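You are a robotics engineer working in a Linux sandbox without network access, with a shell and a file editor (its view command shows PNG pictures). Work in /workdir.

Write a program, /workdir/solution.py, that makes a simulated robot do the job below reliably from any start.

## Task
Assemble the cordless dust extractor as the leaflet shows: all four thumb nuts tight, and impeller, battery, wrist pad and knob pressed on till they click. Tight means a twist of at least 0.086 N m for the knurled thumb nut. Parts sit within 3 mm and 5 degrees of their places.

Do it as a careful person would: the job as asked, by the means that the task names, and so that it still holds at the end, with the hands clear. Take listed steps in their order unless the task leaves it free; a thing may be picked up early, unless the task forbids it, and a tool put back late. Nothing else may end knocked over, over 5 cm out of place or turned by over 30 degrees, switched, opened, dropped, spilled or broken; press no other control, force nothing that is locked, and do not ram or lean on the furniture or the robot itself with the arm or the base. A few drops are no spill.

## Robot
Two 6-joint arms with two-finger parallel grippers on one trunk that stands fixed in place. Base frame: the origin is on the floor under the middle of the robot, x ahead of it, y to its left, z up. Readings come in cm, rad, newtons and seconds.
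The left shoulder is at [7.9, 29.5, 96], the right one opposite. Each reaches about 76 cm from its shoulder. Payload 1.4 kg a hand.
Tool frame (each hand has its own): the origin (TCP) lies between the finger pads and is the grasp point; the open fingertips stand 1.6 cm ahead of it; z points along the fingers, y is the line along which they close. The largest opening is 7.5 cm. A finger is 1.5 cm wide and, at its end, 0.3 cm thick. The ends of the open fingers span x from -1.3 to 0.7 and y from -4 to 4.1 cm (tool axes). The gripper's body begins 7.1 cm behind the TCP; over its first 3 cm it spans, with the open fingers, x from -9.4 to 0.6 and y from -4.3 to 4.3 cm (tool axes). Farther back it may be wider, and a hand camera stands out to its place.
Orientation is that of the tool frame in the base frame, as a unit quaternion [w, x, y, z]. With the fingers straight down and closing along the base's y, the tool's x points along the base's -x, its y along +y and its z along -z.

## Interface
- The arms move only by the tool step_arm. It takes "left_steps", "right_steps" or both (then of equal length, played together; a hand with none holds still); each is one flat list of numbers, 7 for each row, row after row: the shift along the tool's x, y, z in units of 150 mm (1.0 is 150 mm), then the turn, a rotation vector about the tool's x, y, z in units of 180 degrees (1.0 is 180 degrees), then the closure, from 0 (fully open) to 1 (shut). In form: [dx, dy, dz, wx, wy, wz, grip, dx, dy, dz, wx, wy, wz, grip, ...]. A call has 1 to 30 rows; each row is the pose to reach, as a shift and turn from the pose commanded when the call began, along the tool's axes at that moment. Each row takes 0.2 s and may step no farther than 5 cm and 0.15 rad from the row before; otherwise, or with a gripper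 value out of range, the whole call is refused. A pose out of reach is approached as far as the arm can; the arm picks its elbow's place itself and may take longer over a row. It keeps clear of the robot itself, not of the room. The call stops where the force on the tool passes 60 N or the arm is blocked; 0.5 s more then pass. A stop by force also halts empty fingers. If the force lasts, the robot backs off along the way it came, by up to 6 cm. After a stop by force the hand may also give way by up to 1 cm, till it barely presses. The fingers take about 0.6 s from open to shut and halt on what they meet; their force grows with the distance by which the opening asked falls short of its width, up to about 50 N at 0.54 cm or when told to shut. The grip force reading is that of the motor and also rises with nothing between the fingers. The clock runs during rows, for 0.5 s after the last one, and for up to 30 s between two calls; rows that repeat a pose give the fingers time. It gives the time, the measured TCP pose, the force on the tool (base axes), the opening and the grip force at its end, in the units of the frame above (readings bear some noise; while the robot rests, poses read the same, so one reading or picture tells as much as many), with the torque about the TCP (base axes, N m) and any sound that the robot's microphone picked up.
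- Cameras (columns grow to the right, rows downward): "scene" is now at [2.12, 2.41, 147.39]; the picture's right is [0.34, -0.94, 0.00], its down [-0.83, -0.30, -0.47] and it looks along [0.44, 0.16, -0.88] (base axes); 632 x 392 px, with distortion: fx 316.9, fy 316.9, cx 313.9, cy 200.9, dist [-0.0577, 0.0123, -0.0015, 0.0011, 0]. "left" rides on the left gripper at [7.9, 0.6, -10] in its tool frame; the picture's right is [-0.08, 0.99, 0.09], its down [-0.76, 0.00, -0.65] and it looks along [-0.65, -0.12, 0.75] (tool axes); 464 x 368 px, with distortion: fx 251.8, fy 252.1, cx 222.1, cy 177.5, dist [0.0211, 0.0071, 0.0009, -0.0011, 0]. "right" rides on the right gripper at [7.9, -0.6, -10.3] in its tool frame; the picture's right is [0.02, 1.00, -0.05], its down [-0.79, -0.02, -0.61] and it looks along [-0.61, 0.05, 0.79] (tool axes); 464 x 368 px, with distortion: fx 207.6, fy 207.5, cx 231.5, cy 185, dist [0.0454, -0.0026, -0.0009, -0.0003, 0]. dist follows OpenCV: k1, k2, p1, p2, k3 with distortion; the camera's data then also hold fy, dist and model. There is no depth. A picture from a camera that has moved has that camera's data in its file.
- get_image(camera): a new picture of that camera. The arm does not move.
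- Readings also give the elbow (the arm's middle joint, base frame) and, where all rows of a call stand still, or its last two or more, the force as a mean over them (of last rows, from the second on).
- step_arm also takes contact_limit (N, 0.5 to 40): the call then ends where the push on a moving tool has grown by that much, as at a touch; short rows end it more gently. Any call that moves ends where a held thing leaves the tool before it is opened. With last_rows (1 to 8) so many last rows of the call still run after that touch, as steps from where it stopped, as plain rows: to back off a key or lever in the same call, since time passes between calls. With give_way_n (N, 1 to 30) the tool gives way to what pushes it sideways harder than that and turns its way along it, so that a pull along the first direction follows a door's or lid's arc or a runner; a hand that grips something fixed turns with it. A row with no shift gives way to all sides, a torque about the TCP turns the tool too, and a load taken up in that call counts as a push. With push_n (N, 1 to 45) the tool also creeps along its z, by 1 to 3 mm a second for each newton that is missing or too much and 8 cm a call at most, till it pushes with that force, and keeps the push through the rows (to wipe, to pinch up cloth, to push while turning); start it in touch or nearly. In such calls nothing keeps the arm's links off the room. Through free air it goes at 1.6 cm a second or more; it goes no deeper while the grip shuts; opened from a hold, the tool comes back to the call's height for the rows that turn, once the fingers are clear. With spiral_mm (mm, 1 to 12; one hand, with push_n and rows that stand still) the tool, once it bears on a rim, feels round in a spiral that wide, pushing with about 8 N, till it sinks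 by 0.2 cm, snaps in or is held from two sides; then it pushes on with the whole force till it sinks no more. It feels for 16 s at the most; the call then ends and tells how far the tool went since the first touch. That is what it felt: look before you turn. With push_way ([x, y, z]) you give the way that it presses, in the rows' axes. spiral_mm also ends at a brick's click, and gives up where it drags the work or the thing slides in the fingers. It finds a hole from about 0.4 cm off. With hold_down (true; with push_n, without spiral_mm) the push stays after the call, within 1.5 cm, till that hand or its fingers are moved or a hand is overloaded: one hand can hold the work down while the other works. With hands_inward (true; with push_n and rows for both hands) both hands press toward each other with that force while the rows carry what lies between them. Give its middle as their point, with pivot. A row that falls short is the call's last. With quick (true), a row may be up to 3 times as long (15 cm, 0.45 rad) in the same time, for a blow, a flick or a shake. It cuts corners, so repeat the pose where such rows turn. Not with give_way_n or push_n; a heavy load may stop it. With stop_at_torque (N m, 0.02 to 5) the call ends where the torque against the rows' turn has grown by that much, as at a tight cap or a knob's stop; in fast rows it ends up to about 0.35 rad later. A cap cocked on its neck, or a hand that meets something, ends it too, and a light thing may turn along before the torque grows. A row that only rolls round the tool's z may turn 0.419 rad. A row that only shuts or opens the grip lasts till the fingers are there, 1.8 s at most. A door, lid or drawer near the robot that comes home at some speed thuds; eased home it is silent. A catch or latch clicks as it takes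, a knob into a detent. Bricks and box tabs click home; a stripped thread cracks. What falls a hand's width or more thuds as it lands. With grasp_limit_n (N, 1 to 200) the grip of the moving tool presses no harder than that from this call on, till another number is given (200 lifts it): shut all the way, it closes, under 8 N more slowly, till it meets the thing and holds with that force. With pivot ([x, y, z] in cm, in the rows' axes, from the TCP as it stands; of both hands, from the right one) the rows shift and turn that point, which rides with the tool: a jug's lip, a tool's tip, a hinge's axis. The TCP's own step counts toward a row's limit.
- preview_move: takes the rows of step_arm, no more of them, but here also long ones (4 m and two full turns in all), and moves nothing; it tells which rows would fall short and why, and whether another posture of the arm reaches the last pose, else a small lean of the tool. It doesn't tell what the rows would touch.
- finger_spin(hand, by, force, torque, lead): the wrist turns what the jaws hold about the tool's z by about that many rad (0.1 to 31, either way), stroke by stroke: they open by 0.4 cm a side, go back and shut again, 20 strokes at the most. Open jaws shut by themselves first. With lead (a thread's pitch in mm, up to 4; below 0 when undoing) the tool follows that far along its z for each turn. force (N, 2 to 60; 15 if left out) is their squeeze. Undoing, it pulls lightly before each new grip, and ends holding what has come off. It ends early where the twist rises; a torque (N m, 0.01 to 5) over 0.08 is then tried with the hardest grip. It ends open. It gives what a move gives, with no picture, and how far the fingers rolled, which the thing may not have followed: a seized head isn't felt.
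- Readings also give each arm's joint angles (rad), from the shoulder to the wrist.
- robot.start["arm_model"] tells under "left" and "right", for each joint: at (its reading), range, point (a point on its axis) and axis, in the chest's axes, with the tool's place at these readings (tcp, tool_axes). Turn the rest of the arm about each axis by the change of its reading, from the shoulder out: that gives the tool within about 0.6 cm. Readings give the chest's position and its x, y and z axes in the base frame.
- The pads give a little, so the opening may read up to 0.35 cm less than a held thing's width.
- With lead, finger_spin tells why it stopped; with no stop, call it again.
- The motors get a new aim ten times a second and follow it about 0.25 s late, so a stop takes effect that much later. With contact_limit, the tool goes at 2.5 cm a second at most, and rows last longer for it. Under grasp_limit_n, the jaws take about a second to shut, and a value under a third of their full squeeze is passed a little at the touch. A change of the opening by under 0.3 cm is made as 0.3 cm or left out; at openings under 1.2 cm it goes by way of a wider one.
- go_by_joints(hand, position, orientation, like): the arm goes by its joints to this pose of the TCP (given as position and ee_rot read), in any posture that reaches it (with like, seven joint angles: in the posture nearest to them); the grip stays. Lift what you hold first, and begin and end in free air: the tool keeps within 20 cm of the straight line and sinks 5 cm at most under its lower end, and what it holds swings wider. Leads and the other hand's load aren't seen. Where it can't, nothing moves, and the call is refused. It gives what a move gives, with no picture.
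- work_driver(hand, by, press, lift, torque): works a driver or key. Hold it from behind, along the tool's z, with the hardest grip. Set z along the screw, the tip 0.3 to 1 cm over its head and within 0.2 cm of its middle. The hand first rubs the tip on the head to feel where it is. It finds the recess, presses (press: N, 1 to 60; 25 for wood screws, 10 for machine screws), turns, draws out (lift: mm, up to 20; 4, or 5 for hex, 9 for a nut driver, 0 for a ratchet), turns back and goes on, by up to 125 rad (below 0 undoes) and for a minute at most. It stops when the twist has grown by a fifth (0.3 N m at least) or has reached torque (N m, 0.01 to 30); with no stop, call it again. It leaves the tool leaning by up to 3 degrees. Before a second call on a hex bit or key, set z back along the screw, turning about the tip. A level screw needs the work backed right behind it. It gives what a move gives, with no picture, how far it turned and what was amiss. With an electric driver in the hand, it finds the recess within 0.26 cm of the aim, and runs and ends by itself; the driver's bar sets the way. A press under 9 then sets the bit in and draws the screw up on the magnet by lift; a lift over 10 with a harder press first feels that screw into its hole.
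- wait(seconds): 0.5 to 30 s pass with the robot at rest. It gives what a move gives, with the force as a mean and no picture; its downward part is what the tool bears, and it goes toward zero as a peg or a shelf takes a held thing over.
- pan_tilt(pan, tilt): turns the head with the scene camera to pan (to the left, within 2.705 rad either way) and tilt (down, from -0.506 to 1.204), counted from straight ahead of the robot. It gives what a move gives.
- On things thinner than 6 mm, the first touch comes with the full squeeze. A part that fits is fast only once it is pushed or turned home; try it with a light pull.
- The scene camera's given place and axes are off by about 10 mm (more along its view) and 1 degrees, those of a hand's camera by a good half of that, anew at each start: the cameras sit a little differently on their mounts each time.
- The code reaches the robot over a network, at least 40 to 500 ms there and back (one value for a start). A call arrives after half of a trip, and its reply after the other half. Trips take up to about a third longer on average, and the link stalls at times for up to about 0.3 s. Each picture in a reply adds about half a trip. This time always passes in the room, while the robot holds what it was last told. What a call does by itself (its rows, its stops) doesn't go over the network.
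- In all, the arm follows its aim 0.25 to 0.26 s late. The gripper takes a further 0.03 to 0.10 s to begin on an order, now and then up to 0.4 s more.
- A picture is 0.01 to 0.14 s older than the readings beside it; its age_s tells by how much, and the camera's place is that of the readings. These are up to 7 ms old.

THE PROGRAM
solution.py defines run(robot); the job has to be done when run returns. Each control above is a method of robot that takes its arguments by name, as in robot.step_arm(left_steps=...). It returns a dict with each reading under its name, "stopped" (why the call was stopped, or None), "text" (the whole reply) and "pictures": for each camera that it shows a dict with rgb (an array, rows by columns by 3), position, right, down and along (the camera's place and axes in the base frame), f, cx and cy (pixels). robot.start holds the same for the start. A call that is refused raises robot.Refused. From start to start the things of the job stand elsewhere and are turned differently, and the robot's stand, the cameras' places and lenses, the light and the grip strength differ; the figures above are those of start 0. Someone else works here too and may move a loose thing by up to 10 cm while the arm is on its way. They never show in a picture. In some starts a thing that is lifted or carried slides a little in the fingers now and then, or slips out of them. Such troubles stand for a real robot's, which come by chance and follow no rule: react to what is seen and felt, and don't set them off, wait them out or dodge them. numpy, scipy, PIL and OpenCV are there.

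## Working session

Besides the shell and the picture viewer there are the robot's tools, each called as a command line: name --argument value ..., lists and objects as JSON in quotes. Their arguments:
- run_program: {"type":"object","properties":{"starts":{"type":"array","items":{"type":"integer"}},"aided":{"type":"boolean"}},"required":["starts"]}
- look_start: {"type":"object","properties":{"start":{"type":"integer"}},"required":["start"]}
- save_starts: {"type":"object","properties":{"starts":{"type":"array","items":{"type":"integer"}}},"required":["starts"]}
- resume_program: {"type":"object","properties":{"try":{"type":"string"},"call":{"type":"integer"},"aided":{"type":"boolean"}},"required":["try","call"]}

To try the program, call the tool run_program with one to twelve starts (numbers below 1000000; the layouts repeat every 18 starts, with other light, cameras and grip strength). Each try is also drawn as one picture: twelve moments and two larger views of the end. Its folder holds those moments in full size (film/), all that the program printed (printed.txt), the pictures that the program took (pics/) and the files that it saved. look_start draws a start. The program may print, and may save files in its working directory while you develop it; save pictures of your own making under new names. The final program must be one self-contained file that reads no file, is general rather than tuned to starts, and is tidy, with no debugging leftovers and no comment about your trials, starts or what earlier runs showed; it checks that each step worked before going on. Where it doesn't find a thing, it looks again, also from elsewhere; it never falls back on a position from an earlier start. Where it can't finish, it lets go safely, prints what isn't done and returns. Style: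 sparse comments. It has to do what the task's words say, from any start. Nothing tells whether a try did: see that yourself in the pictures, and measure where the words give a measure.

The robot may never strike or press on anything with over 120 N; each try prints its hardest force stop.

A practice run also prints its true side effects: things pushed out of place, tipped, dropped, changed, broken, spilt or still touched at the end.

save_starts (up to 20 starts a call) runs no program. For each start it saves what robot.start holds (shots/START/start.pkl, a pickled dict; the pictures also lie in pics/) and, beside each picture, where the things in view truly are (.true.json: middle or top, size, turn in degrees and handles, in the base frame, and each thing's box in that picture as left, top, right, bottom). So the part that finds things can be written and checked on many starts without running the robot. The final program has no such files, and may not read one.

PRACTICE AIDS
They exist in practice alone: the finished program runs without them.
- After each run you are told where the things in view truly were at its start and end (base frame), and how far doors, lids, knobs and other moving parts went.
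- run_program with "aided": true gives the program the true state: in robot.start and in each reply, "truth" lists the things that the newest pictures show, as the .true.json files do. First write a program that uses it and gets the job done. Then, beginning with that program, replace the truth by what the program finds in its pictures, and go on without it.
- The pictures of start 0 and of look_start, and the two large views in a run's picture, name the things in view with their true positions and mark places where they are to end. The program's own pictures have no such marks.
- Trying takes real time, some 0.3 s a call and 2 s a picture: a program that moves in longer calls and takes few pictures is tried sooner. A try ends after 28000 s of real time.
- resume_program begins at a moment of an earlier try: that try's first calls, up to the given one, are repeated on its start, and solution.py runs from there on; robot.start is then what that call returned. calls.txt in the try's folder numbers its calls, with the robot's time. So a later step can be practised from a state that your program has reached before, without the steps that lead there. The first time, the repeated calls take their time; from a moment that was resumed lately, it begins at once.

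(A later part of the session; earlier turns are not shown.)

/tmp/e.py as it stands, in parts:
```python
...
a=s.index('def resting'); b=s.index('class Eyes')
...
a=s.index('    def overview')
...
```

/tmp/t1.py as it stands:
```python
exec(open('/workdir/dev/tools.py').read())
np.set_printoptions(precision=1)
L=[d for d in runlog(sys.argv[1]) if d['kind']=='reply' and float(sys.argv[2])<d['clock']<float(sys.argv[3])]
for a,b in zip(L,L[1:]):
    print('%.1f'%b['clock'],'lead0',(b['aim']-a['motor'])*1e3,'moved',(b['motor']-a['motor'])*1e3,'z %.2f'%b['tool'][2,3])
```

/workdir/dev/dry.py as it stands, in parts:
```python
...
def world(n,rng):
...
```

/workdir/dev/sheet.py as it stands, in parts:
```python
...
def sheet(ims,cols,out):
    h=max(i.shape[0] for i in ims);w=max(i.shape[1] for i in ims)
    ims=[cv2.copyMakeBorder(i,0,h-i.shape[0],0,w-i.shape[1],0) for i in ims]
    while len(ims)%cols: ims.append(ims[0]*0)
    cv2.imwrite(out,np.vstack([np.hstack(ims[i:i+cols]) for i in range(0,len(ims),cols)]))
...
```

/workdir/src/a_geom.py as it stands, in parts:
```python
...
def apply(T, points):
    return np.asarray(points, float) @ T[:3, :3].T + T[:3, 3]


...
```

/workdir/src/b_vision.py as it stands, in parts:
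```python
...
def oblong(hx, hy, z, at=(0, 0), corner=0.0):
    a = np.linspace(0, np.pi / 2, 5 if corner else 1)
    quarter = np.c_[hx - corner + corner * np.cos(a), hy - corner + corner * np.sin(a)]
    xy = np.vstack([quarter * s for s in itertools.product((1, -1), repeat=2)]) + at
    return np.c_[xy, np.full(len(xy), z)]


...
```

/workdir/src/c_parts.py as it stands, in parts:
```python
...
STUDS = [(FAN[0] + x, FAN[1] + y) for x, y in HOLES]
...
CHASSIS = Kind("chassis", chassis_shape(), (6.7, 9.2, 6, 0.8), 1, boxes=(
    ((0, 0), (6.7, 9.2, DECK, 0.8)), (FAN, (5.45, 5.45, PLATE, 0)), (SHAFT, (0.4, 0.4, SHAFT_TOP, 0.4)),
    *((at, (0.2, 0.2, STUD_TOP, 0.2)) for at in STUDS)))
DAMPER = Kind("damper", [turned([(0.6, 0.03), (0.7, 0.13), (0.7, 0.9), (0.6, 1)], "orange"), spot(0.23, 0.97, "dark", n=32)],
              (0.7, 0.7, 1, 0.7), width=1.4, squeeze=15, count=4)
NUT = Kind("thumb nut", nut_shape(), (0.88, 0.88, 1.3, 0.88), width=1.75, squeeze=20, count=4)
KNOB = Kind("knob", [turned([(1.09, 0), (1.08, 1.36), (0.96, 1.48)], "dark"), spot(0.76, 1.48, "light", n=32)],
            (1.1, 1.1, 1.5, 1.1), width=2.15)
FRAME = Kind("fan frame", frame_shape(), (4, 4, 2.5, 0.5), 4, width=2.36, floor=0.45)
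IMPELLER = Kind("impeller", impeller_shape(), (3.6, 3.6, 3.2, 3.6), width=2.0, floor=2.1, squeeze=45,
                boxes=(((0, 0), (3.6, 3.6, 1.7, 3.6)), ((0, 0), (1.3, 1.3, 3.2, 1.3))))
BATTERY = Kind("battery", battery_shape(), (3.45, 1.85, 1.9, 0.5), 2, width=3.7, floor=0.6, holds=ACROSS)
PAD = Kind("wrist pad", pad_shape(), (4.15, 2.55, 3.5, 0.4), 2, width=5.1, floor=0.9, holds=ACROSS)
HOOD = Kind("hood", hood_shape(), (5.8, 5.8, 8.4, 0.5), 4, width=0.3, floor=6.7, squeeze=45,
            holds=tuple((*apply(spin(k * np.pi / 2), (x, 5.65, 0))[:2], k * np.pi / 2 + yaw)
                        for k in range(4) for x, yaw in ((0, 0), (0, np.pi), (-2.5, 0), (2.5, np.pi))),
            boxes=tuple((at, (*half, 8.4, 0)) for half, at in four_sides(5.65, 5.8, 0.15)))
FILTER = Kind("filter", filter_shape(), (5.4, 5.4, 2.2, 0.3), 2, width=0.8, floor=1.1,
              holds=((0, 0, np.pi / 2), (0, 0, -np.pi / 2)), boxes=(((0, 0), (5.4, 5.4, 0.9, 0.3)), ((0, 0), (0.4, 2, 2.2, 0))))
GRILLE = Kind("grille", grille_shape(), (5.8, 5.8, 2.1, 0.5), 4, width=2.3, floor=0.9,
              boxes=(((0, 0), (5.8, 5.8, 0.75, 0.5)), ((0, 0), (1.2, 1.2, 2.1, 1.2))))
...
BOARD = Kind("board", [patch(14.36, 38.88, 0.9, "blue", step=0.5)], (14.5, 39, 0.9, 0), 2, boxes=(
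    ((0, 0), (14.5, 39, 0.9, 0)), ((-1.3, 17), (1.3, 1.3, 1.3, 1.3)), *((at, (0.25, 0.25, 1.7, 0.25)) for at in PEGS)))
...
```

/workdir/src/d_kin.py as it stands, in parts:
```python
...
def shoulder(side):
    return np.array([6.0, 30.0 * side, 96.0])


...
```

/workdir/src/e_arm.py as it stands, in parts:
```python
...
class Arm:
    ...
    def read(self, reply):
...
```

View /workdir/v/a.png

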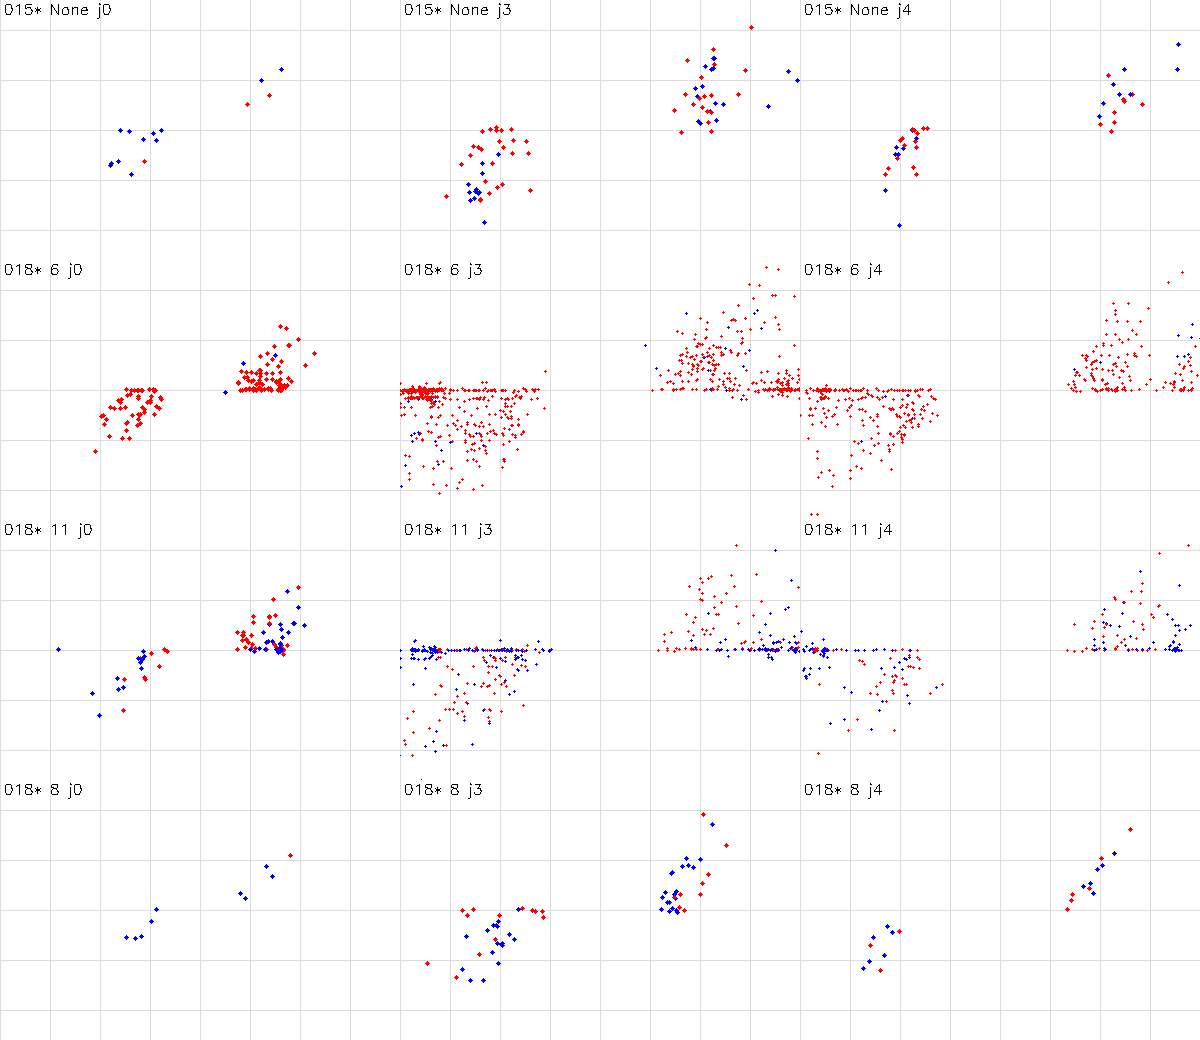

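```bash
cd /workdir && cat > dev/lg <<'E'
#!/bin/bash
# lg RUN FROM TO [pattern]
awk -v a=$2 -v b=$3 '$1>=a && $1<=b' /workdir/runs/$1/out.txt | grep -E "${4:-STEP|PICK|PECK|CONFIRM|TROUBLE|FAILED|CRASH|SEEK|STAND|SET DOWN|!!|TWIST|TIGHTEN|press|DRAG|RAKE}" | sed 's/np.float64//g; s/  */ /g; s/-0\.0 /0 /g; s/ 0\.0 / 0 /g; s/ mm//g; s/thumb //' | cut -c1-${W:-150}
E
chmod +x dev/lg; dev/lg 018_start6 1185 9999 | grep -v "PECK .*height 1.5" | awk '!/PECK/{n=0} /PECK/{n++} n<3' | tail -n +12 | head -70
```

```text
1523.6 CONFIRM 213 nut (0.96, 107, '[4.2 0.9 -0.5 | 0.1 0 -0.0]') TRUE(-0.8 0.6 4.0 y-48 t0)
1523.6 TROUBLE the nut does not sit in its place
1530.9 PICK nut left (41.43 -4.03 75.27 | 0.6 0.4 y-12.1) pitch 10.05
1691.6 PECK [-0.1 0. ] height 1.6 [3.0 -1.7 16.0 | -0.2 -0.3 -0.0] TRUE(0.4 -0.2 4.0 y-48 t0)
1906.7 PECK [0.2 0. ] height 1.49 [4.8 -2.7 14.9 | -0.7 -1.2 -0.2] TRUE(0.2 0.8 4.0 y-49 t0)
1935.9 TROUBLE the nut does not go into its place
1943.4 SET DOWN nut (37.01 16.82 75.35 | 0 0 y75.8)
1955.0 PICK nut left (41.32 -0.23 75.17 | 0 0.6 y17.9) pitch 10.49
2004.3 PECK [0. 0.] height 1.63 [2.7 -1.7 16.3 | -0.5 -0.8 0.1] TRUE(0.4 -0.2 4.0 y-49 t0)
2022.2 PECK [0. 0.] height 1.62 [2.6 -0.9 16.2 | -0.3 -0.9 0.1] TRUE(0.4 -0.2 4.0 y-49 t0)
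2325.2 TROUBLE the nut does not go into its place
2332.4 SET DOWN nut (34.42 11.60 75.35 | 0 0 y45.4)
2344.9 PICK nut left (48.04 6.31 80.82 | 0 0 y18.5) pitch 9.98
2366.6 TROUBLE the nut is not where it was
2366.6 FAILED 7 the nut is not where it was
2377.9 STEP 8 nut real 9789
2377.9 SEEK nut [49.22 0.77 75.95]
2463.6 PICK nut left (43.84 12.35 80.75 | 0 0 y0.1) pitch 5.07
2476.9 TROUBLE the nut needs another hold
2486.1 PICK nut left (34.28 11.63 75.41 | 0.3 -0.1 y45.2) pitch 9.66
2544.6 PECK [0. 0.] height 0.41 [0.6 -0.8 4.1 | 0 0 -0.4] TRUE(0 -0.2 4.0 y103 t0)
2552.2 CONFIRM 334 nut (0.9, 100, '[-2.0 -1.2 2.1 | 0 0 -0.0]') TRUE(0 -0.2 4.0 y-3 t0)
2559.9 CONFIRM 335 nut (0.81, 89, '[0.2 -2.3 1.6 | 0 0 0.0]') TRUE(0 -0.2 4.0 y-3 t0)
2559.9 CONFIRM 336 nut (0.95, 106, '[2.4 0 2.1 | 0 -0.1 -0.0]') TRUE(0 -0.2 4.0 y-3 t0)
2559.9 TROUBLE the nut does not sit in its place
2567.5 PICK nut left (42.68 13.33 80.69 | 0.1 0 y15.5) pitch 9.87
2576.9 TROUBLE the nut needs another hold
2585.8 PICK nut left (36.72 16.90 75.37 | 0.5 -0.2 y75.9) pitch 9.47
2842.0 PECK [ 0. -0.1] height 1.61 [3.1 -1.2 16.1 | -0.7 -1.2 -0.2] TRUE(0 -0.2 4.0 y-3 t0)
2902.6 TROUBLE the nut does not go into its place
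2902.6 FAILED 8 the nut does not go into its place
2910.6 SET DOWN nut (41.36 0.11 75.35 | 0 0 y1.7)
2925.0 STEP 9 nut real 11458
2925.0 PICK nut left (41.27 6.35 80.82 | 0 0.0 y46.1) pitch 10.01
2932.4 TROUBLE the nut needs another hold
2941.8 PICK nut left (41.30 0.22 75.43 | 0 0.1 y1.6) pitch 10.09
2952.6 TROUBLE the nut is not where it was
2962.7 SEEK nut [41.3 0.22 75.95]
2973.7 PICK nut left (41.41 0.51 75.35 | 0 0 y0.2) pitch 5.02
2993.1 TROUBLE the nut is not where it was
3004.6 SEEK nut [41.34 0.3 75.95]
3015.6 PICK nut left (41.43 0.51 75.35 | 0 0 y0.2) pitch 5.01
3037.7 TROUBLE the nut is not where it was
3037.7 FAILED 9 the nut is not where it was
3048.8 STEP 10 battery real 11570
3048.8 PICK battery left (38.78 42.62 75.33 | 0 -0.2 y-176.7) pitch 20.06
3127.0 PECK [0. 0.] height 0.52 [1.1 -0.4 5.2 | -0.1 -0.2 0.1] TRUE(0.4 0 5.0 y0 t0)
3130.4 press 6 0.61 [3.6, -0.9, 14.5]
3132.1 press 12 0.43 [-5.1, 2.9, 18.2]
3133.9 !! left None {'heard': 'snap'}
3133.9 press 18 -0.15 [-0.7, 0.5, 22.9]
3137.3 CONFIRM 407 battery (0.97, 156, '[0.6 0.6 1.0 | 0.2 0 0.0]') TRUE(0.4 0 0 y0 t0)
3137.3 STEP 11 wrist pad real 11912
3137.3 PICK wrist pad right (44.02 -22.19 75.39 | -0.2 0.1 y95.7) pitch 24.9
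3166.0 TROUBLE the place is out of reach
3175.8 SET DOWN wrist pad (45.46 -13.60 75.35 | 0 0 y78.0)
3188.8 PICK wrist pad right (45.23 -13.64 75.20 | 1.1 0.3 y77.8) pitch 24.45
3205.8 TROUBLE the place is out of reach
3214.8 SET DOWN wrist pad (45.46 -13.60 75.35 | 0 0 y77.4)
3228.1 PICK wrist pad right (45.31 -13.63 75.30 | 0.8 0.3 y77.4) pitch 24.54
3246.9 TROUBLE the place is out of reach
3256.0 SET DOWN wrist pad (45.46 -13.60 75.35 | 0 0 y77.6)
3269.0 PICK wrist pad right (45.27 -13.74 75.26 | 0.7 0.3 y77.5) pitch 24.54
3284.4 TROUBLE the place is out of reach
3284.4 FAILED 11 the place is out of reach
3294.2 SET DOWN wrist pad (45.46 -13.60 75.35 | 0 0 y77.5)
3307.4 STEP 12 knob real 12123
3307.4 STAND UP 27.75 179.95 90.0 35.0 330.0 -35.0
3307.4 PICK knob right (29.12 -9.86 75.95 | 0 0.0 y138.8) pitch 35.0
3350.3 SET DOWN knob (37.96 -20.87 75.09 | -46.9 26.7 y60.7)
```

```bash
cd /workdir && dev/lg 018_start11 300 9999 | awk '!/PECK/{n=0} /PECK/{n++} n<3' | grep -v "SET DOWN" | cut -c1-120 | head -120; tail -5 runs/018_start11/out.txt | cut -c1-150
```

```text
 300.4 PECK [0. 0.] height 3.11 [0.2 0 31.1 | 0.1 0 -0.0] TRUE(0.2 -0.1 31.0 y167 t4)
 306.2 CONFIRM 57 damper (0.77, 49, '[-0.1 0.2 0.5 | 0 0 0.0]') TRUE(0.2 -0.1 0 y167 t0)
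 306.2 STEP 4 fan frame real 543
 306.2 PICK fan frame left (50.40 16.68 76.33 | -0.2 0 y19.6) pitch 10.23
 339.0 PECK [0. 0.] height 1.28 [-1.7 1.0 12.8 | 0.4 0.7 -0.2] TRUE(0.5 -0.8 10.0 y-1 t1)
 343.9 CONFIRM 64 fan frame (0.75, 246, '[-1.7 1.1 2.0 | -0.3 -0.2 -0.2]') TRUE(-0.5 -0.7 0 y0 t0)
 350.9 CONFIRM 65 fan frame (0.76, 240, '[-0.8 1.3 1.5 | -0.6 0.1 0.0]') TRUE(-0.5 -0.7 0 y0 t0)
 350.9 STEP 5 impeller real 637
 350.9 PICK impeller right (27.60 0.49 76.29 | 0.1 0.1 y10.3) pitch 9.88
 389.6 PECK [0. 0.] height 0.5 [-1.1 -0.4 5.0 | -0.1 0.5 0.1] TRUE(0.4 -1.8 6.0 y-94 t1)
 394.2 !! right None {'heard': 'snap'}
 394.2 press 6 0.05 [0.4, -0.7, 6.5]
 396.9 CONFIRM 73 impeller (0.92, 104, '[-0.6 -0.2 0.7 | -0.1 -0.4 0.3]') TRUE(0.5 -0.8 0 y-94 t0)
 396.9 STEP 6 nut real 752
 396.9 PICK nut left (27.95 -8.98 76.27 | 0.1 0.1 y-0.2) pitch 10.01
 449.8 PECK [0. 0.] height 0.38 [-0.8 -0.1 3.8 | 0 0.2 0.1] TRUE(0 -0.4 4.0 y88 t0)
 457.1 CONFIRM 82 nut (0.85, 95, '[-1.9 -0.8 2.2 | 0 0 0.0]') TRUE(0 -0.4 4.0 y-24 t0)
 464.4 CONFIRM 83 nut (0.94, 105, '[-0.4 -2.3 2.0 | 0 0 -0.0]') TRUE(0 -0.4 4.0 y-24 t0)
 464.4 CONFIRM 84 nut (0.96, 107, '[2.6 -0.5 1.9 | -0.1 0 0.0]') TRUE(0 -0.4 4.0 y-24 t0)
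 464.4 TROUBLE the nut does not sit in its place
 471.5 PICK nut left (37.41 -16.32 76.27 | 0 0 y0.1) pitch 19.95
 528.4 PECK [0. 0.] height 1.5 [2.9 -2.3 15.0 | -0.1 0.2 0.0] TRUE(0 -0.4 4.0 y-23 t0)
 595.7 PECK [0. 0.] height 1.53 [4.1 -3.0 15.3 | -0.4 -0.4 0.0] TRUE(0 -0.4 4.0 y-24 t0)
 883.6 TROUBLE the nut does not go into its place
 903.4 PICK nut right (38.64 -19.62 76.27 | 0 0 y-0.1) pitch 10.02
 946.7 PECK [0. 0.] height 1.62 [1.9 2.1 16.2 | 0.7 -0.7 0.2] TRUE(0.1 0.6 4.0 y-24 t0)
 982.0 PECK [0. 0.] height 1.61 [2.0 2.2 16.1 | 0.6 -0.6 0.1] TRUE(0.1 0.6 4.0 y-24 t0)
1196.5 TROUBLE the nut does not go into its place
1218.2 PICK nut right (26.35 -36.40 75.37 | 0 0 y-0.0) pitch 20.04
1310.8 PECK [0. 0.] height 1.55 [2.2 2.4 15.5 | 0.9 -1.0 0.1] TRUE(0.1 0.6 4.0 y-24 t0)
1373.0 PECK [0. 0.] height 1.62 [4.1 4.7 16.2 | 1.1 -1.3 -0.1] TRUE(0.1 0.6 4.0 y-24 t0)
1569.4 TROUBLE the nut does not go into its place
1569.4 FAILED 6 the nut does not go into its place
1591.8 STEP 7 nut real 5948
1591.8 PICK nut right (39.39 2.67 81.64 | 0 0 y23.7) pitch 10.04
1599.1 TROUBLE the nut needs another hold
1608.6 PICK nut right (30.19 6.89 76.11 | 0.2 0.7 y9.2) pitch 9.3
1696.5 PECK [0. 0.] height 0.31 [-1.8 -1.1 3.1 | 0.2 -0.5 0.1] TRUE(2.3 -4.0 5.0 y-23 t1)
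1703.6 CONFIRM 240 nut (0.52, 57, '[1.9 6.9 -4.2 | 0 0 -0.0]') TRUE(-8.6 0.3 -5.0 y-120 t44)
1710.7 CONFIRM 241 nut (0.46, 51, '[1.5 8.7 -1.6 | 0 0 0.0]') TRUE(-8.6 0.3 -5.0 y-120 t44)
1710.7 CONFIRM 242 nut (0.69, 78, '[-0.7 6.4 3.3 | 0 0 0.0]') TRUE(-8.6 0.3 -5.0 y-120 t44)
1710.7 TROUBLE the nut does not sit in its place
1720.0 PICK nut left (39.85 9.41 76.11 | 0.3 0.1 y114.0) pitch 14.69
1772.5 PECK [0. 0.] height 1.29 [2.6 -4.4 12.9 | -1.6 -0.7 -0.5] TRUE(3.5 1.9 14.0 y128 t2)
1791.1 PECK [0. 0.] height 1.13 [1.2 -0.6 11.3 | -0.4 -0.4 -0.2] TRUE(-0.5 1.1 13.0 y129 t0)
1915.2 CONFIRM 281 nut (0.95, 81, '[-0.9 -2.3 3.5 | 0 0 -0.0]') TRUE(0.5 -0.6 4.0 y87 t0)
1917.9 !! left stopped in row 6 (left hand): the held thing left the tool; the commanded pose is now the measured one {}
1924.8 CONFIRM 283 nut (0.89, 99, '[-4.6 -1.4 -3.8 | 0 -0.1 0.0]') TRUE(0.2 -0.1 4.0 y90 t0)
1924.8 TROUBLE the nut does not sit in its place
1932.8 TROUBLE the seat of the nut is out of reach
1932.8 FAILED 7 the seat of the nut is out of reach
1932.8 STEP 8 nut real 6848
1932.8 PICK nut left (35.87 8.60 76.21 | 1.0 -0.6 y9.0) pitch 19.23
1983.5 PECK [0. 0.] height 0.38 [-0.4 -0.2 3.8 | 0 0 0.0] TRUE(0 -0.2 4.0 y44 t0)
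1990.3 CONFIRM 292 nut (0.85, 97, '[-1.5 -1.5 3.0 | -0.1 0 -0.0]') TRUE(0 -0.2 4.0 y-61 t0)
1997.6 CONFIRM 293 nut (0.98, 110, '[0 -2.6 1.9 | -0.1 0 0.0]') TRUE(0 -0.2 4.0 y-61 t0)
1997.6 CONFIRM 294 nut (0.89, 100, '[2.1 0.1 2.6 | 0 0 -0.0]') TRUE(0 -0.2 4.0 y-61 t0)
1997.6 TROUBLE the nut does not sit in its place
2004.7 PICK nut left (43.89 5.05 81.62 | 0 0 y54.2) pitch 9.98
2013.2 TROUBLE the nut needs another hold
2022.4 PICK nut left (46.28 -4.27 81.64 | 0 -0.1 y-41.2) pitch 14.87
2031.8 TROUBLE the nut is not where it was
2042.2 SEEK nut [46.28 -4.27 76.87]
2052.2 PICK nut right (46.34 -2.01 81.69 | 0 0.0 y68.5) pitch 14.98
2079.1 TROUBLE the nut is not where it was
2079.1 FAILED 8 the nut is not where it was
2088.6 STEP 9 nut real 7080
2088.6 SEEK nut [50.39 -1.4 76.87]
2124.4 PICK nut right (47.04 2.46 77.67 | 0 0 y54.8) pitch 15.02
2139.3 TROUBLE the nut is not where it was
2149.2 SEEK nut [47.04 2.46 76.87]
2178.3 TROUBLE the nut cannot be got at
2178.3 SEEK nut [47.04 2.46 76.87]
2200.2 STAND UP 10.26 89.96 337.95 35.0 60.0 -35.0
2200.2 PICK nut left (43.61 0.26 82.55 | -53.1 21.5 y157.9) pitch 35.0
2226.7 TROUBLE the nut needs another hold
2236.4 TROUBLE the tipped nut cannot be got at
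2236.4 FAILED 9 the tipped nut cannot be got at
2236.4 STEP 10 battery real 7256
2236.4 PICK battery left (33.02 35.39 76.25 | -0.2 -0.2 y158.0) pitch 15.13
2273.7 PECK [0. 0.] height 0.88 [-0.5 0.8 8.8 | 0 -0.1 0.2] TRUE(-0.2 -0.4 8.0 y0 t0)
2276.8 press 6 0.87 [2.0, 0.7, 15.1]
2278.4 press 12 0.76 [1.3, 3.0, 20.0]
2280.1 press 18 0.59 [0.3, 2.2, 23.9]
2281.7 press 24 0.09 [-0.8, 2.4, 28.5]
2283.3 !! left None {'heard': 'snap'}
2283.3 press 30 -0.53 [1.3, 1.7, 32.0]
2284.2 !! left stopped in row 2 (left hand): the force on the tool passed its limit at 82 N (the readings are from after
2284.2 TROUBLE stopped in row 2 (left hand): the force on the tool passed its limit at 82 N (the readings are from after
2296.1 SEEK battery [31.32 1.99 76.87]
2329.4 PICK battery left (51.45 0.80 76.28 | 0 -0.1 y92.6) pitch 19.9
2337.0 TROUBLE the battery is not where it was
2346.7 SEEK battery [51.45 0.8 76.87]
2378.8 PICK battery left (51.49 0.70 76.28 | -0.1 0 y93.4) pitch 20.03
2385.7 TROUBLE the battery is not where it was
2395.6 SEEK battery [51.48 0.7 76.87]
2428.1 PICK battery left (51.56 0.80 76.28 | -0.1 -0.1 y94.9) pitch 19.93
2434.9 TROUBLE the battery is not where it was
2434.9 FAILED 10 the battery is not where it was
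2445.0 STEP 11 wrist pad real 7528
2445.0 PICK wrist pad right (37.12 -31.79 76.28 | 0 0 y103.8) pitch 4.99
2480.4 TROUBLE the wrist pad cannot be put there as it is held
2499.2 PICK wrist pad left (39.15 -11.87 76.28 | 1.4 1.0 y-74.1) pitch 15.65
2540.1 !! left None {'heard': 'snap'}
2540.1 PECK [0. 0.] height 0.06 [-0.9 0.8 0.6 | 0.3 0.2 0.2] TRUE(0.0 0.5 0 y0 t0)
2543.2 CONFIRM 370 wrist pad (0.89, 179, '[2.2 0 0.6 | -0.3 0.2 0.5]') TRUE(0.1 0.4 0 y1 t0)
2543.2 STEP 12 knob real 7684
2543.2 PICK knob left (28.77 -15.77 76.27 | 0 -0.1 y0.1) pitch 9.95
2590.4 PECK [0. 0.] height 0.05 [-0.1 -0.6 0.5 | -0.1 0.2 0.2] TRUE(1.0 0.9 1.0 y81 t0)
2593.5 press 6 0.29 [-3.8, 4.0, 10.4]
2595.1 press 12 0.21 [-3.2, 3.9, 16.6]
2596.8 press 18 0.13 [-1.9, 3.2, 23.4]
2598.4 press 24 -0.17 [-0.9, 1.3, 27.1]
2600.1 press 30 -0.73 [-1.2, 1.8, 31.8]
2612.5 press 10 0.79 [-0.9, 2.2, 18.1]
2614.2 press 17 0.59 [-1.7, 0.3, 24.2]
2615.9 press 24 -0.01 [-1.7, 2.0, 30.3]
2617.6 press 31 -0.08 [-0.9, 0.7, 35.9]
2619.2 press 38 -0.16 [-0.8, 1.4, 40.9]
2620.9 press 45 -0.23 [-2.4, 3.7, 48.0]
    ~~~~~~~~~^^^^^^^^^^^^^^^^^^^^^^^^^^^^^^^^^^^^^^^^^^^^^^^^^^^^^^^^^^^^^^^^^^^^^^^^^^^^^^^^^^^^^
  File "solution.py", line 733, in read
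    raise Trouble(why)
<run_path>.Trouble: stopped in row 25 (right hand): the held thing left the tool; the commanded pose is now the measured one
```

```bash
cd /workdir && W=130 dev/lg 018_start11 2621 9999 | awk '!/PECK/{n=0} /PECK/{n++} n<5' | grep -v "SET DOWN" | head -32; echo; dev/lg 018_start6 3350 9999 | awk '!/PECK/{n=0} /PECK/{n++} n<5' | grep -v "SET DOWN"| head -24; W=400 dev/lg 018_start11 2284 2285 '!!'; python3 /tmp/t1.py 018_start11 2272 2287 | sed 's/  */ /g'
```

```text
2624.4 TROUBLE the knob did not click
2634.1 PICK knob left (33.32 -5.12 77.95 | 0 0.1 y-19.1) pitch 10.04
2645.8 TROUBLE the knob is not where it was
2655.3 SEEK knob [32.94 -2.52 76.87]
2682.6 TROUBLE the tipped knob cannot be got at
2692.2 TROUBLE the tipped knob cannot be got at
2692.2 FAILED 12 the tipped knob cannot be got at
2692.2 STEP 13 hood real 7953
2692.2 PICK hood left (47.97 36.01 76.17 | -0.1 0 y-3.5) pitch 10.14
2735.8 PECK [0. 0.] height 0.5 [0.1 0.4 5.0 | -0.2 0 0.0] TRUE(-0.6 8.5 4.0 y0 t0)
2771.1 PECK [0. 0.] height 0.42 [-0.2 0.5 4.2 | 0.1 0.3 0.3] TRUE(-2.7 1.8 5.0 y1 t0)
2787.0 PECK [0.1 0. ] height 0.02 [-1.5 -0.4 0.2 | 0.2 0.9 -0.4] TRUE(0.1 0.3 0 y0 t0)
2789.9 CONFIRM 407 hood (0.94, 275, '[-0.3 -1.4 -0.3 | -0.2 -0.4 0.1]') TRUE(0.1 0.3 0 y0 t0)
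2789.9 STEP 14 filter real 8104
2789.9 PICK filter right (52.04 -15.34 76.22 | 0.3 -0.7 y53.3) pitch 9.35
2878.4 PECK [0. 0.] height 2.62 [-1.3 -0.9 26.2 | 0.5 -0.6 0.1] TRUE(0.6 -2.8 25.0 y180 t1)
2936.4 PECK [0. 0.] height 1.0 [-0.5 -1.1 10.0 | -0.3 -0.5 0.1] TRUE(0.9 -0.8 8.0 y180 t1)
2947.0 CONFIRM 426 filter (0.94, 206, '[-0.5 -1.0 2.8 | -0.4 0.3 0.2]') TRUE(0.9 -0.8 2.0 y180 t0)
2947.0 CONFIRM 427 filter (0.85, 167, '[-0.8 -0.8 2.5 | 0.4 -0.1 -0.2]') TRUE(0.9 -0.8 2.0 y180 t0)
2947.0 TROUBLE the filter does not sit in its place
2955.0 PICK filter right (41.05 1.12 83.44 | 0 0 y100.4) pitch 10.0
3092.0 PECK [0. 0.] height 0.39 [-0.9 -1.7 3.9 | -0.3 0.3 0.2] TRUE(1.8 -2.0 2.0 y180 t0)
3102.5 CONFIRM 444 filter (0.91, 202, '[-0.5 -1.5 3.0 | -0.2 0.2 0.5]') TRUE(1.8 -2.0 2.0 y180 t0)
3102.5 CONFIRM 445 filter (0.87, 158, '[-1.2 -1.5 3.0 | 0.3 -0.1 -0.0]') TRUE(1.8 -2.0 2.0 y180 t0)
3102.5 TROUBLE the filter does not sit in its place
3110.5 PICK filter right (41.05 1.12 83.44 | 0 0 y100.6) pitch 10.0
3237.1 PECK [0. 0.] height 2.56 [-2.7 -1.9 25.6 | 0.1 -0.3 0.2] TRUE(2.5 -4.1 25.0 y180 t1)
3285.8 PECK [0. 0.] height 0.35 [-1.1 -1.4 3.5 | -0.4 0.2 0.0] TRUE(1.8 -2.0 2.0 y180 t0)
3295.9 CONFIRM 469 filter (0.93, 204, '[0.0 -1.1 3.1 | 0 0.6 0.5]') TRUE(1.8 -2.0 2.0 y180 t0)
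3295.9 CONFIRM 470 filter (0.87, 157, '[-1.2 -1.4 2.9 | 0.3 -0.2 -0.1]') TRUE(1.8 -2.0 2.0 y180 t0)
3295.9 TROUBLE the filter does not sit in its place
3304.0 PICK filter right (41.08 1.12 83.43 | 0 0 y100.6) pitch 10.0

3363.2 SEEK knob [ 37.22 -20.49 75.95]
3370.2 STAND UP 6.01 89.99 329.44 35.0 210.0 -35.0
3370.2 PICK knob left (38.20 -21.01 76.45 | -49.3 29.1 y149.4) pitch 35.0
3422.3 SEEK knob [36.48 -9.98 75.95]
3430.0 PICK knob left (36.46 -9.93 75.35 | 0 0 y0.1) pitch 10.02
3537.0 PECK [0. 0.] height 0.75 [-2.8 0.8 7.5 | 0.1 0.4 -0.2] TRUE(-0.9 4.7 10.0 y-147 t1)
3555.2 !! left None {'heard': 'snap'}
3611.3 PECK [0. 0.] height 0 [-3.4 2.0 0 | 0.3 0.6 0.1] TRUE(0.1 -0.2 0 y-153 t0)
3614.7 press 6 0.19 [-5.0, 3.4, 12.7]
3616.4 press 12 0.1 [-6.3, 4.5, 17.4]
3618.3 press 18 -0.02 [0.5, 0.8, 25.7]
3620.0 press 24 -0.35 [0.9, 2.0, 29.1]
3621.8 press 30 -0.84 [-4.5, 3.6, 33.4]
3644.0 press 10 0.65 [-5.2, 2.8, 15.3]
3645.7 press 17 0.51 [-1.6, 1.1, 23.3]
3647.5 press 24 -0.14 [-3.1, 2.2, 29.3]
3649.2 press 31 -0.29 [2.6, 0.8, 36.3]
3651.0 press 38 -0.42 [-4.0, 1.9, 41.7]
3652.7 press 45 -0.51 [-4.7, 2.9, 45.7]
3656.8 TROUBLE the knob did not click
3666.1 PICK knob left (53.45 11.82 76.80 | -0.1 0 y79.7) pitch 10.11
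3691.0 TROUBLE the chassis is not where it was
3699.5 !! left None {'heard': 'pop'}
3714.7 PICK knob left (50.41 4.28 75.64 | 1.3 -0.8 y4.9) pitch 8.45
2284.2 !! left stopped in row 2 (left hand): the force on the tool passed its limit at 82 N (the readings are from after the stop); the commanded pose is now the measured one {}
2275.1 lead0 [ 5.5 45.5 22.2 -42.1 -16.8 11.9] moved [-0. 0.1 0. -0. -0. -0. ] z 80.88
2276.8 lead0 [ 5.5 72.1 39.2 -31.3 -17.1 12.1] moved [ 0.4 6.5 4. -7.8 0.4 -1.6] z 80.58
2278.4 lead0 [ 5. 92.2 51.9 -13.5 -17.7 13.8] moved [ 0.7 2. 1.5 -0.4 1.4 1.7] z 80.47
2280.1 lead0 [ 4.4 116.7 67. -4.3 -19.4 12.1] moved [-0.2 4.3 1.2 -2.1 -0. 0.2] z 80.30
2281.7 lead0 [ 4.6 138.8 82. 5.5 -19.7 11.9] moved [ 0.4 10.1 6.1 0. -0.1 -0.4] z 79.81
2283.3 lead0 [ 4.2 153.5 90. 1.8 -19.8 11.2] moved [ -0.4 15.5 4.5 -16.1 -1.4 -1.8] z 79.19
2284.2 lead0 [0. 0. 0. 0. 0. 0.] moved [-1. -3.4 -3.4 -8.7 1.3 2.5] z 79.31
2285.8 lead0 [0. 0. 0. 0. 0. 0.] moved [ 0. -0.3 -0.2 -0.2 0.4 -0. ] z 79.32
```

```bash
cd /workdir && dev/lg 018_start8 180 202 'loose|line_up|dipped|gripped'; dev/lg 018_start8 275 302 'loose|line_up|dipped|gripped'; for s in 1 6 8 11; do grep -E "PICK|gripped" runs/018_start$s/out.txt | awk '/PICK/{n=$3} /gripped/{printf "%s:%s ", substr(n,1,3), $3}'; echo; done
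```

```text
 190.6 loose 30 damper (0.96, 69, '[1.7 -1.3 0.2 | 0 0 -0.3]')
 190.6 line_up [8.5 6.2 0 | 2.5 -2.3 -0.1] height 2.56
 196.2 loose 31 damper (0.85, 63, '[0 -0.3 -0.1 | 0 0 1.1]')
 196.2 line_up [-0.5 -0.2 0 | -0.2 0.2 1.1] height 0.73
 198.4 dipped [0.1 -0.3 -0.7 | 0.1 -0.1 -1.1]
 200.6 gripped 0.93 13.8 [0.0 0 0.0 | 0 0.0 0.0]
 286.0 loose 44 damper (0.97, 74, '[-0.1 -0.9 0.1 | 0 0 0.1]')
 286.0 line_up [13.8 -4.7 0 | -1.1 -3.7 0.1] height 2.23
 296.9 loose 45 damper (0.92, 70, '[0.3 -0.2 0.1 | 0 0 0.1]')
 296.9 line_up [0.5 0.6 0 | 0.1 0.2 -0.1] height 0.53
 299.1 dipped [-0.7 -0.6 -0.3 | -0.1 -0.1 0.1]
 301.3 gripped 0.93 12.7 [0.3 0.4 0.1 | 0.1 -0.1 0.1]
dam:1.25 dam:1.21 dam:1.25 dam:1.25 fan:2.34 
dam:1.09 dam:1.01 dam:1.04 dam:1.03 dam:1.06 dam:1.04 fan:2.38 imp:2.05 thu:1.71 thu:1.69 thu:1.68 thu:1.72 thu:1.66 thu:1.71 thu:1.66 thu:1.69 thu:1.66 bat:3.66 wri:5.02 wri:5.02 wri:5.02 wri:5.03 kno:2.06 kno:2.09 kno:2.1 kno:2.1 kno:2.1 hoo:0.23 hoo:0.23 hoo:0.22 hoo:0.23 
dam:0.96 dam:0.93 dam:1.02 dam:0.93 dam:0.96 dam:0.96 dam:0.0 fan:2.39 fan:2.36 fan:2.36 fan:2.36 
dam:1.27 dam:1.25 dam:1.25 dam:1.25 fan:2.35 imp:2.05 thu:1.68 thu:1.68 thu:1.65 thu:1.68 thu:1.68 thu:1.7 thu:1.65 bat:3.65 wri:5.05 wri:5.05 kno:2.08 hoo:0.25 fil:0.7 fil:0.72 fil:0.72 fil:0.72 
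```

```bash
cd /workdir && dev/lg 018_start11 2692 2790 'held|base|PECK'; dev/lg 018_start11 2790 2940 'held|base|PECK|line_up' | tail -32
```

```text
2716.5 held 394 hood 0.94 208 [-0.1 1.0 0.2 | -0.7 0.1 -0.2]
2716.5 base 394 chassis 0.82 72 [0.3 2.1 0.5 | 0 0 -0.1]
2723.8 held 395 hood 0.96 213 [0 0 0.1 | 0 0 -0.0]
2723.8 base 395 chassis 0.75 59 [8.2 0.9 0.1 | 0 0 -0.1]
2732.1 held 396 hood 0.95 211 [0 0 0.0 | 0 0 -0.0]
2732.1 base 396 chassis 0.72 42 [-0.2 -0.5 0.3 | 0 0 -0.1]
2735.8 PECK [0. 0.] height 0.5 [0.1 0.4 5.0 | -0.2 0 0.0] TRUE(-0.6 8.5 4.0 y0 t0)
2737.2 held 398 hood 0.96 212 [0.1 0 0 | 0 0.1 -0.0]
2737.2 base 398 chassis 0.5 56 [-9.7 -0.1 1.0 | 0 0 0.0]
2745.6 held 399 hood 0.93 205 [0 0 0 | 0 0 0.0]
2745.6 base 399 chassis 0.68 54 [6.3 2.0 0 | 0 0 0.1]
2757.2 held 400 hood 0.95 210 [0.0 -0.1 0 | 0 0 -0.0]
2757.2 base 400 chassis 0.76 47 [-4.7 -0.4 1.6 | -0.1 0 0.0]
2767.4 held 401 hood 0.95 210 [0 0.1 0 | 0 0 0.0]
2767.4 base 401 chassis 0.86 49 [0.4 -0.1 1.4 | -0.1 0 -0.2]
2771.1 PECK [0. 0.] height 0.42 [-0.2 0.5 4.2 | 0.1 0.3 0.3] TRUE(-2.7 1.8 5.0 y1 t0)
2772.6 held 403 hood 0.95 210 [-0.1 0.3 -0.2 | -0.2 -0.1 -0.0]
2772.6 base 403 chassis 0.72 43 [0.1 -1.1 0.2 | 0 0 0.0]
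2781.3 held 404 hood 0.96 212 [0 -0.3 0.2 | 0.2 0 0.0]
2781.3 base 404 chassis 0.63 50 [0.6 0.3 1.0 | -0.1 0 -0.3]
2783.3 held 405 hood 0.95 212 [-0.1 0.1 0.1 | 0 0 -0.0]
2783.3 base 405 chassis 0.76 41 [-0.4 0.3 0.6 | -0.1 0 0.4]
2787.0 PECK [0.1 0. ] height 0.02 [-1.5 -0.4 0.2 | 0.2 0.9 -0.4] TRUE(0.1 0.3 0 y0 t0)
2789.9 base 407 chassis 0.71 32 [0.4 -0.9 1.6 | -0.1 0 -0.2]
2799.1 line_up [6.3 -2.1 0 | -0.6 -3.5 -0.4] height 2.1
2802.4 line_up [-0.3 0.1 0 | 0 0.1 0.0] height 0.92
2812.3 base 410 hood 0.96 243 [-2.9 -2.8 -0.2 | 0 0 -0.1]
2815.4 held 411 filter 0.94 273 [0.5 0 -0.3 | -0.2 0.1 -0.0]
2815.4 line_up [7.0 4.1 0 | 1.3 -2.1 0.0] height 2.02
2818.7 held 412 filter 0.93 271 [-0.2 0 0 | -0.1 0.1 -0.0]
2818.7 line_up [-0.6 0 0.0 | -0.7 0.8 -0.3] height 0.06
2830.1 held 413 filter 0.88 256 [0.2 -0.2 -0.1 | 0.4 0.8 0.0]
2830.1 line_up [3.1 1.1 0 | -0.4 0.1 0.1] height 0.09
2841.6 held 414 filter 0.82 238 [0.2 0.2 0 | -0.1 0.1 -0.1]
2841.6 line_up [-0.5 -0.6 0 | -1.8 1.7 -0.4] height -1.22
2853.2 held 415 filter 0.82 240 [0 0 0 | -0.1 0 -0.0]
2853.2 line_up [-0.8 -0.5 0 | -1.7 1.9 -0.4] height -1.14
2864.8 held 416 filter 0.88 259 [0.1 -0.2 0 | 0.6 0.5 -0.0]
2864.8 line_up [1.9 1.0 0 | -0.3 0.5 0.1] height 0.17
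2878.4 PECK [0. 0.] height 2.62 [-1.3 -0.9 26.2 | 0.5 -0.6 0.1] TRUE(0.6 -2.8 25.0 y180 t1)
2880.0 held 418 filter 0.94 276 [0.0 0 0 | -0.2 1.0 0.1]
2880.0 line_up [7.3 5.6 0 | 0.4 -1.7 -0.1] height 0.61
2886.4 held 419 filter 0.73 213 [0.5 0 -0.3 | -0.2 -0.1 0.2]
2886.4 line_up [0.2 0.2 0 | -1.2 0.9 -0.1] height -0.36
2898.0 held 420 filter 0.9 263 [-0.1 0 0.2 | 0.5 0.4 -0.2]
2898.0 line_up [2.4 1.7 0 | -0.5 0.7 -0.2] height 0.18
2908.1 held 421 filter 0.93 273 [0.1 0 0 | 0.1 0.3 -0.1]
2908.1 line_up [2.5 1.5 0 | -0.8 1.0 -0.1] height 0.25
2918.2 held 422 filter 0.94 274 [0 0 0.0 | -0.1 0.1 0.0]
2918.2 line_up [2.2 1.3 0 | -0.9 0.9 -0.2] height 0.26
2928.3 held 423 filter 0.82 240 [0.1 0.2 0 | -0.3 0.2 0.0]
2928.3 line_up [-0.1 -0.4 0 | -2.5 2.2 -0.2] height -0.9
2936.4 PECK [0. 0.] height 1.0 [-0.5 -1.1 10.0 | -0.3 -0.5 0.1] TRUE(0.9 -0.8 8.0 y180 t1)
```

```bash
cd /workdir && cat > dev/maps.py <<'E'
import sys; args=sys.argv[1:]; sys.argv=sys.argv[:1]
exec(open('/workdir/dev/dry.py').read())
def topview(H,text='',s=3.6):
    im=np.full((int(66*s),int(124*s),3),255,np.uint8); px=lambda P:np.int32(np.c_[(62-P[:,1])*s,(80-P[:,0])*s]*16)
    col={DAMPER:(0,120,255),NUT:(0,170,190),KNOB:(0,0,0),FRAME:(70,70,70),IMPELLER:(160,160,0),BATTERY:(220,60,0),PAD:(180,100,255),HOOD:(150,150,150),FILTER:(255,200,120),GRILLE:(120,200,120),CHASSIS:(40,40,160),BOARD:(255,235,225)}
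    for t in [H.board]+H.things:
        k=t.kind; P=px(apply(t.T,oblong(k.size[0],k.size[1],0,corner=k.size[3]))); cv2.fillConvexPoly(im,cv2.convexHull(P),col[k],cv2.LINE_AA,4)
        if k is CHASSIS:
            for at in STUDS: cv2.circle(im,tuple(map(int,px(apply(t.T,[(*at,0)]))[0])),24,(255,255,255),-1,cv2.LINE_AA,4)
        if k is FILTER: cv2.polylines(im,[px(apply(t.T,[(0,-2,0),(0,2,0)]))],False,(0,0,0),1,cv2.LINE_AA,4)
    for sd in(1,-1):
        for r in(50,60): cv2.circle(im,tuple(map(int,px(shoulder(sd)[None])[0])),int(r*s*16),(0,0,255),1,cv2.LINE_AA,4)
    cv2.putText(im,text,(3,14),0,.5,(0,0,0)); cv2.rectangle(im,(0,0),im.shape[1::-1],(0,0,0)); return im
if args: sheet([topview(world(int(n),np.random.default_rng(0)),n) for n in args],3,'/workdir/v/a.png')
E
python3 dev/maps.py 0 1 2 3 6 7 10 13 14 15 16 4
```

```text
(no output)
```

View /workdir/v/a.png

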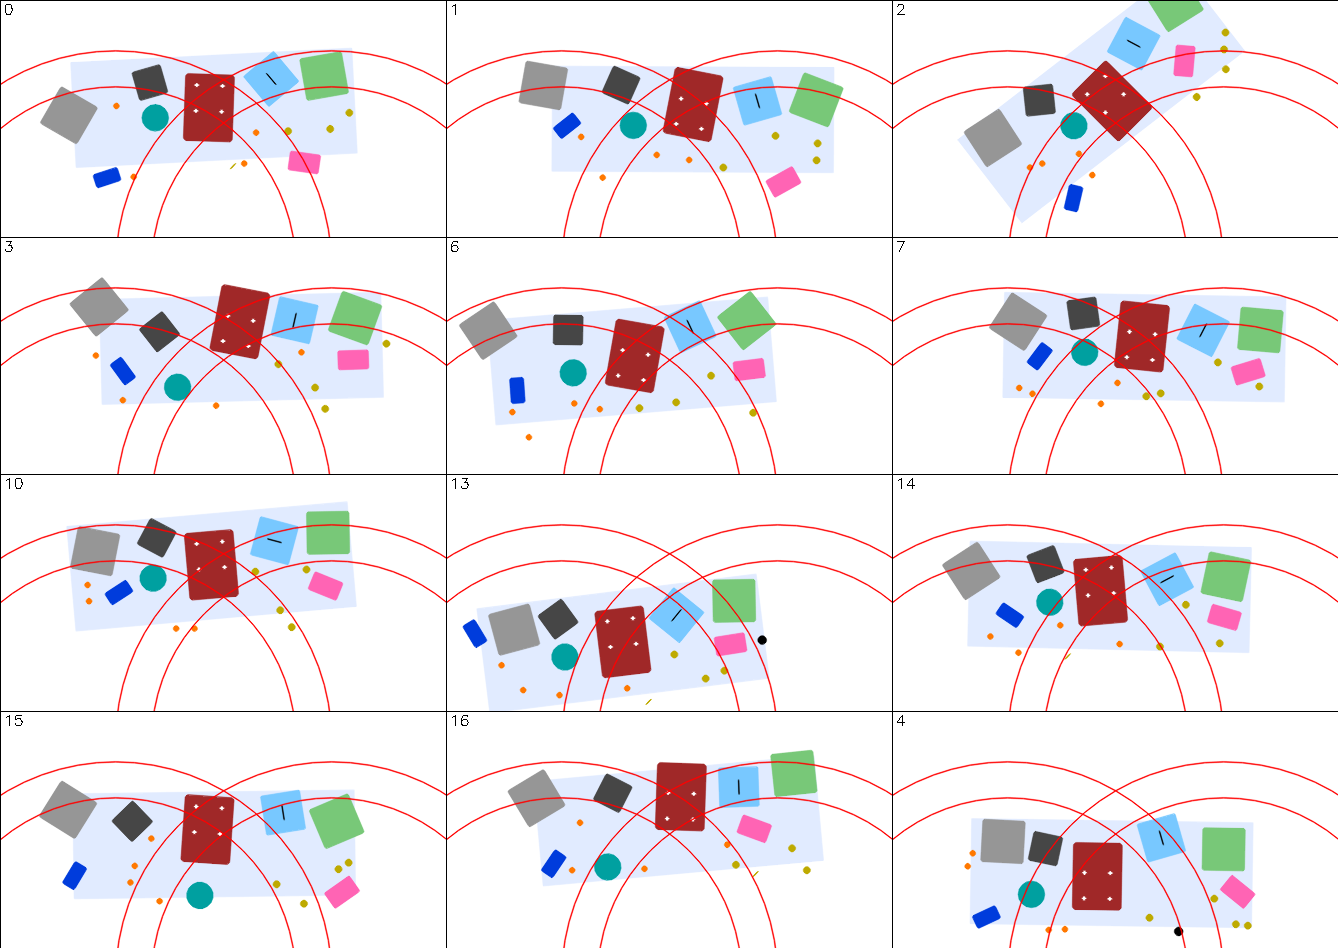

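```bash
cd /workdir && dev/film 018_start11 '[394,396,407,410,411,426]' size=440
```

```text
(no output)
```

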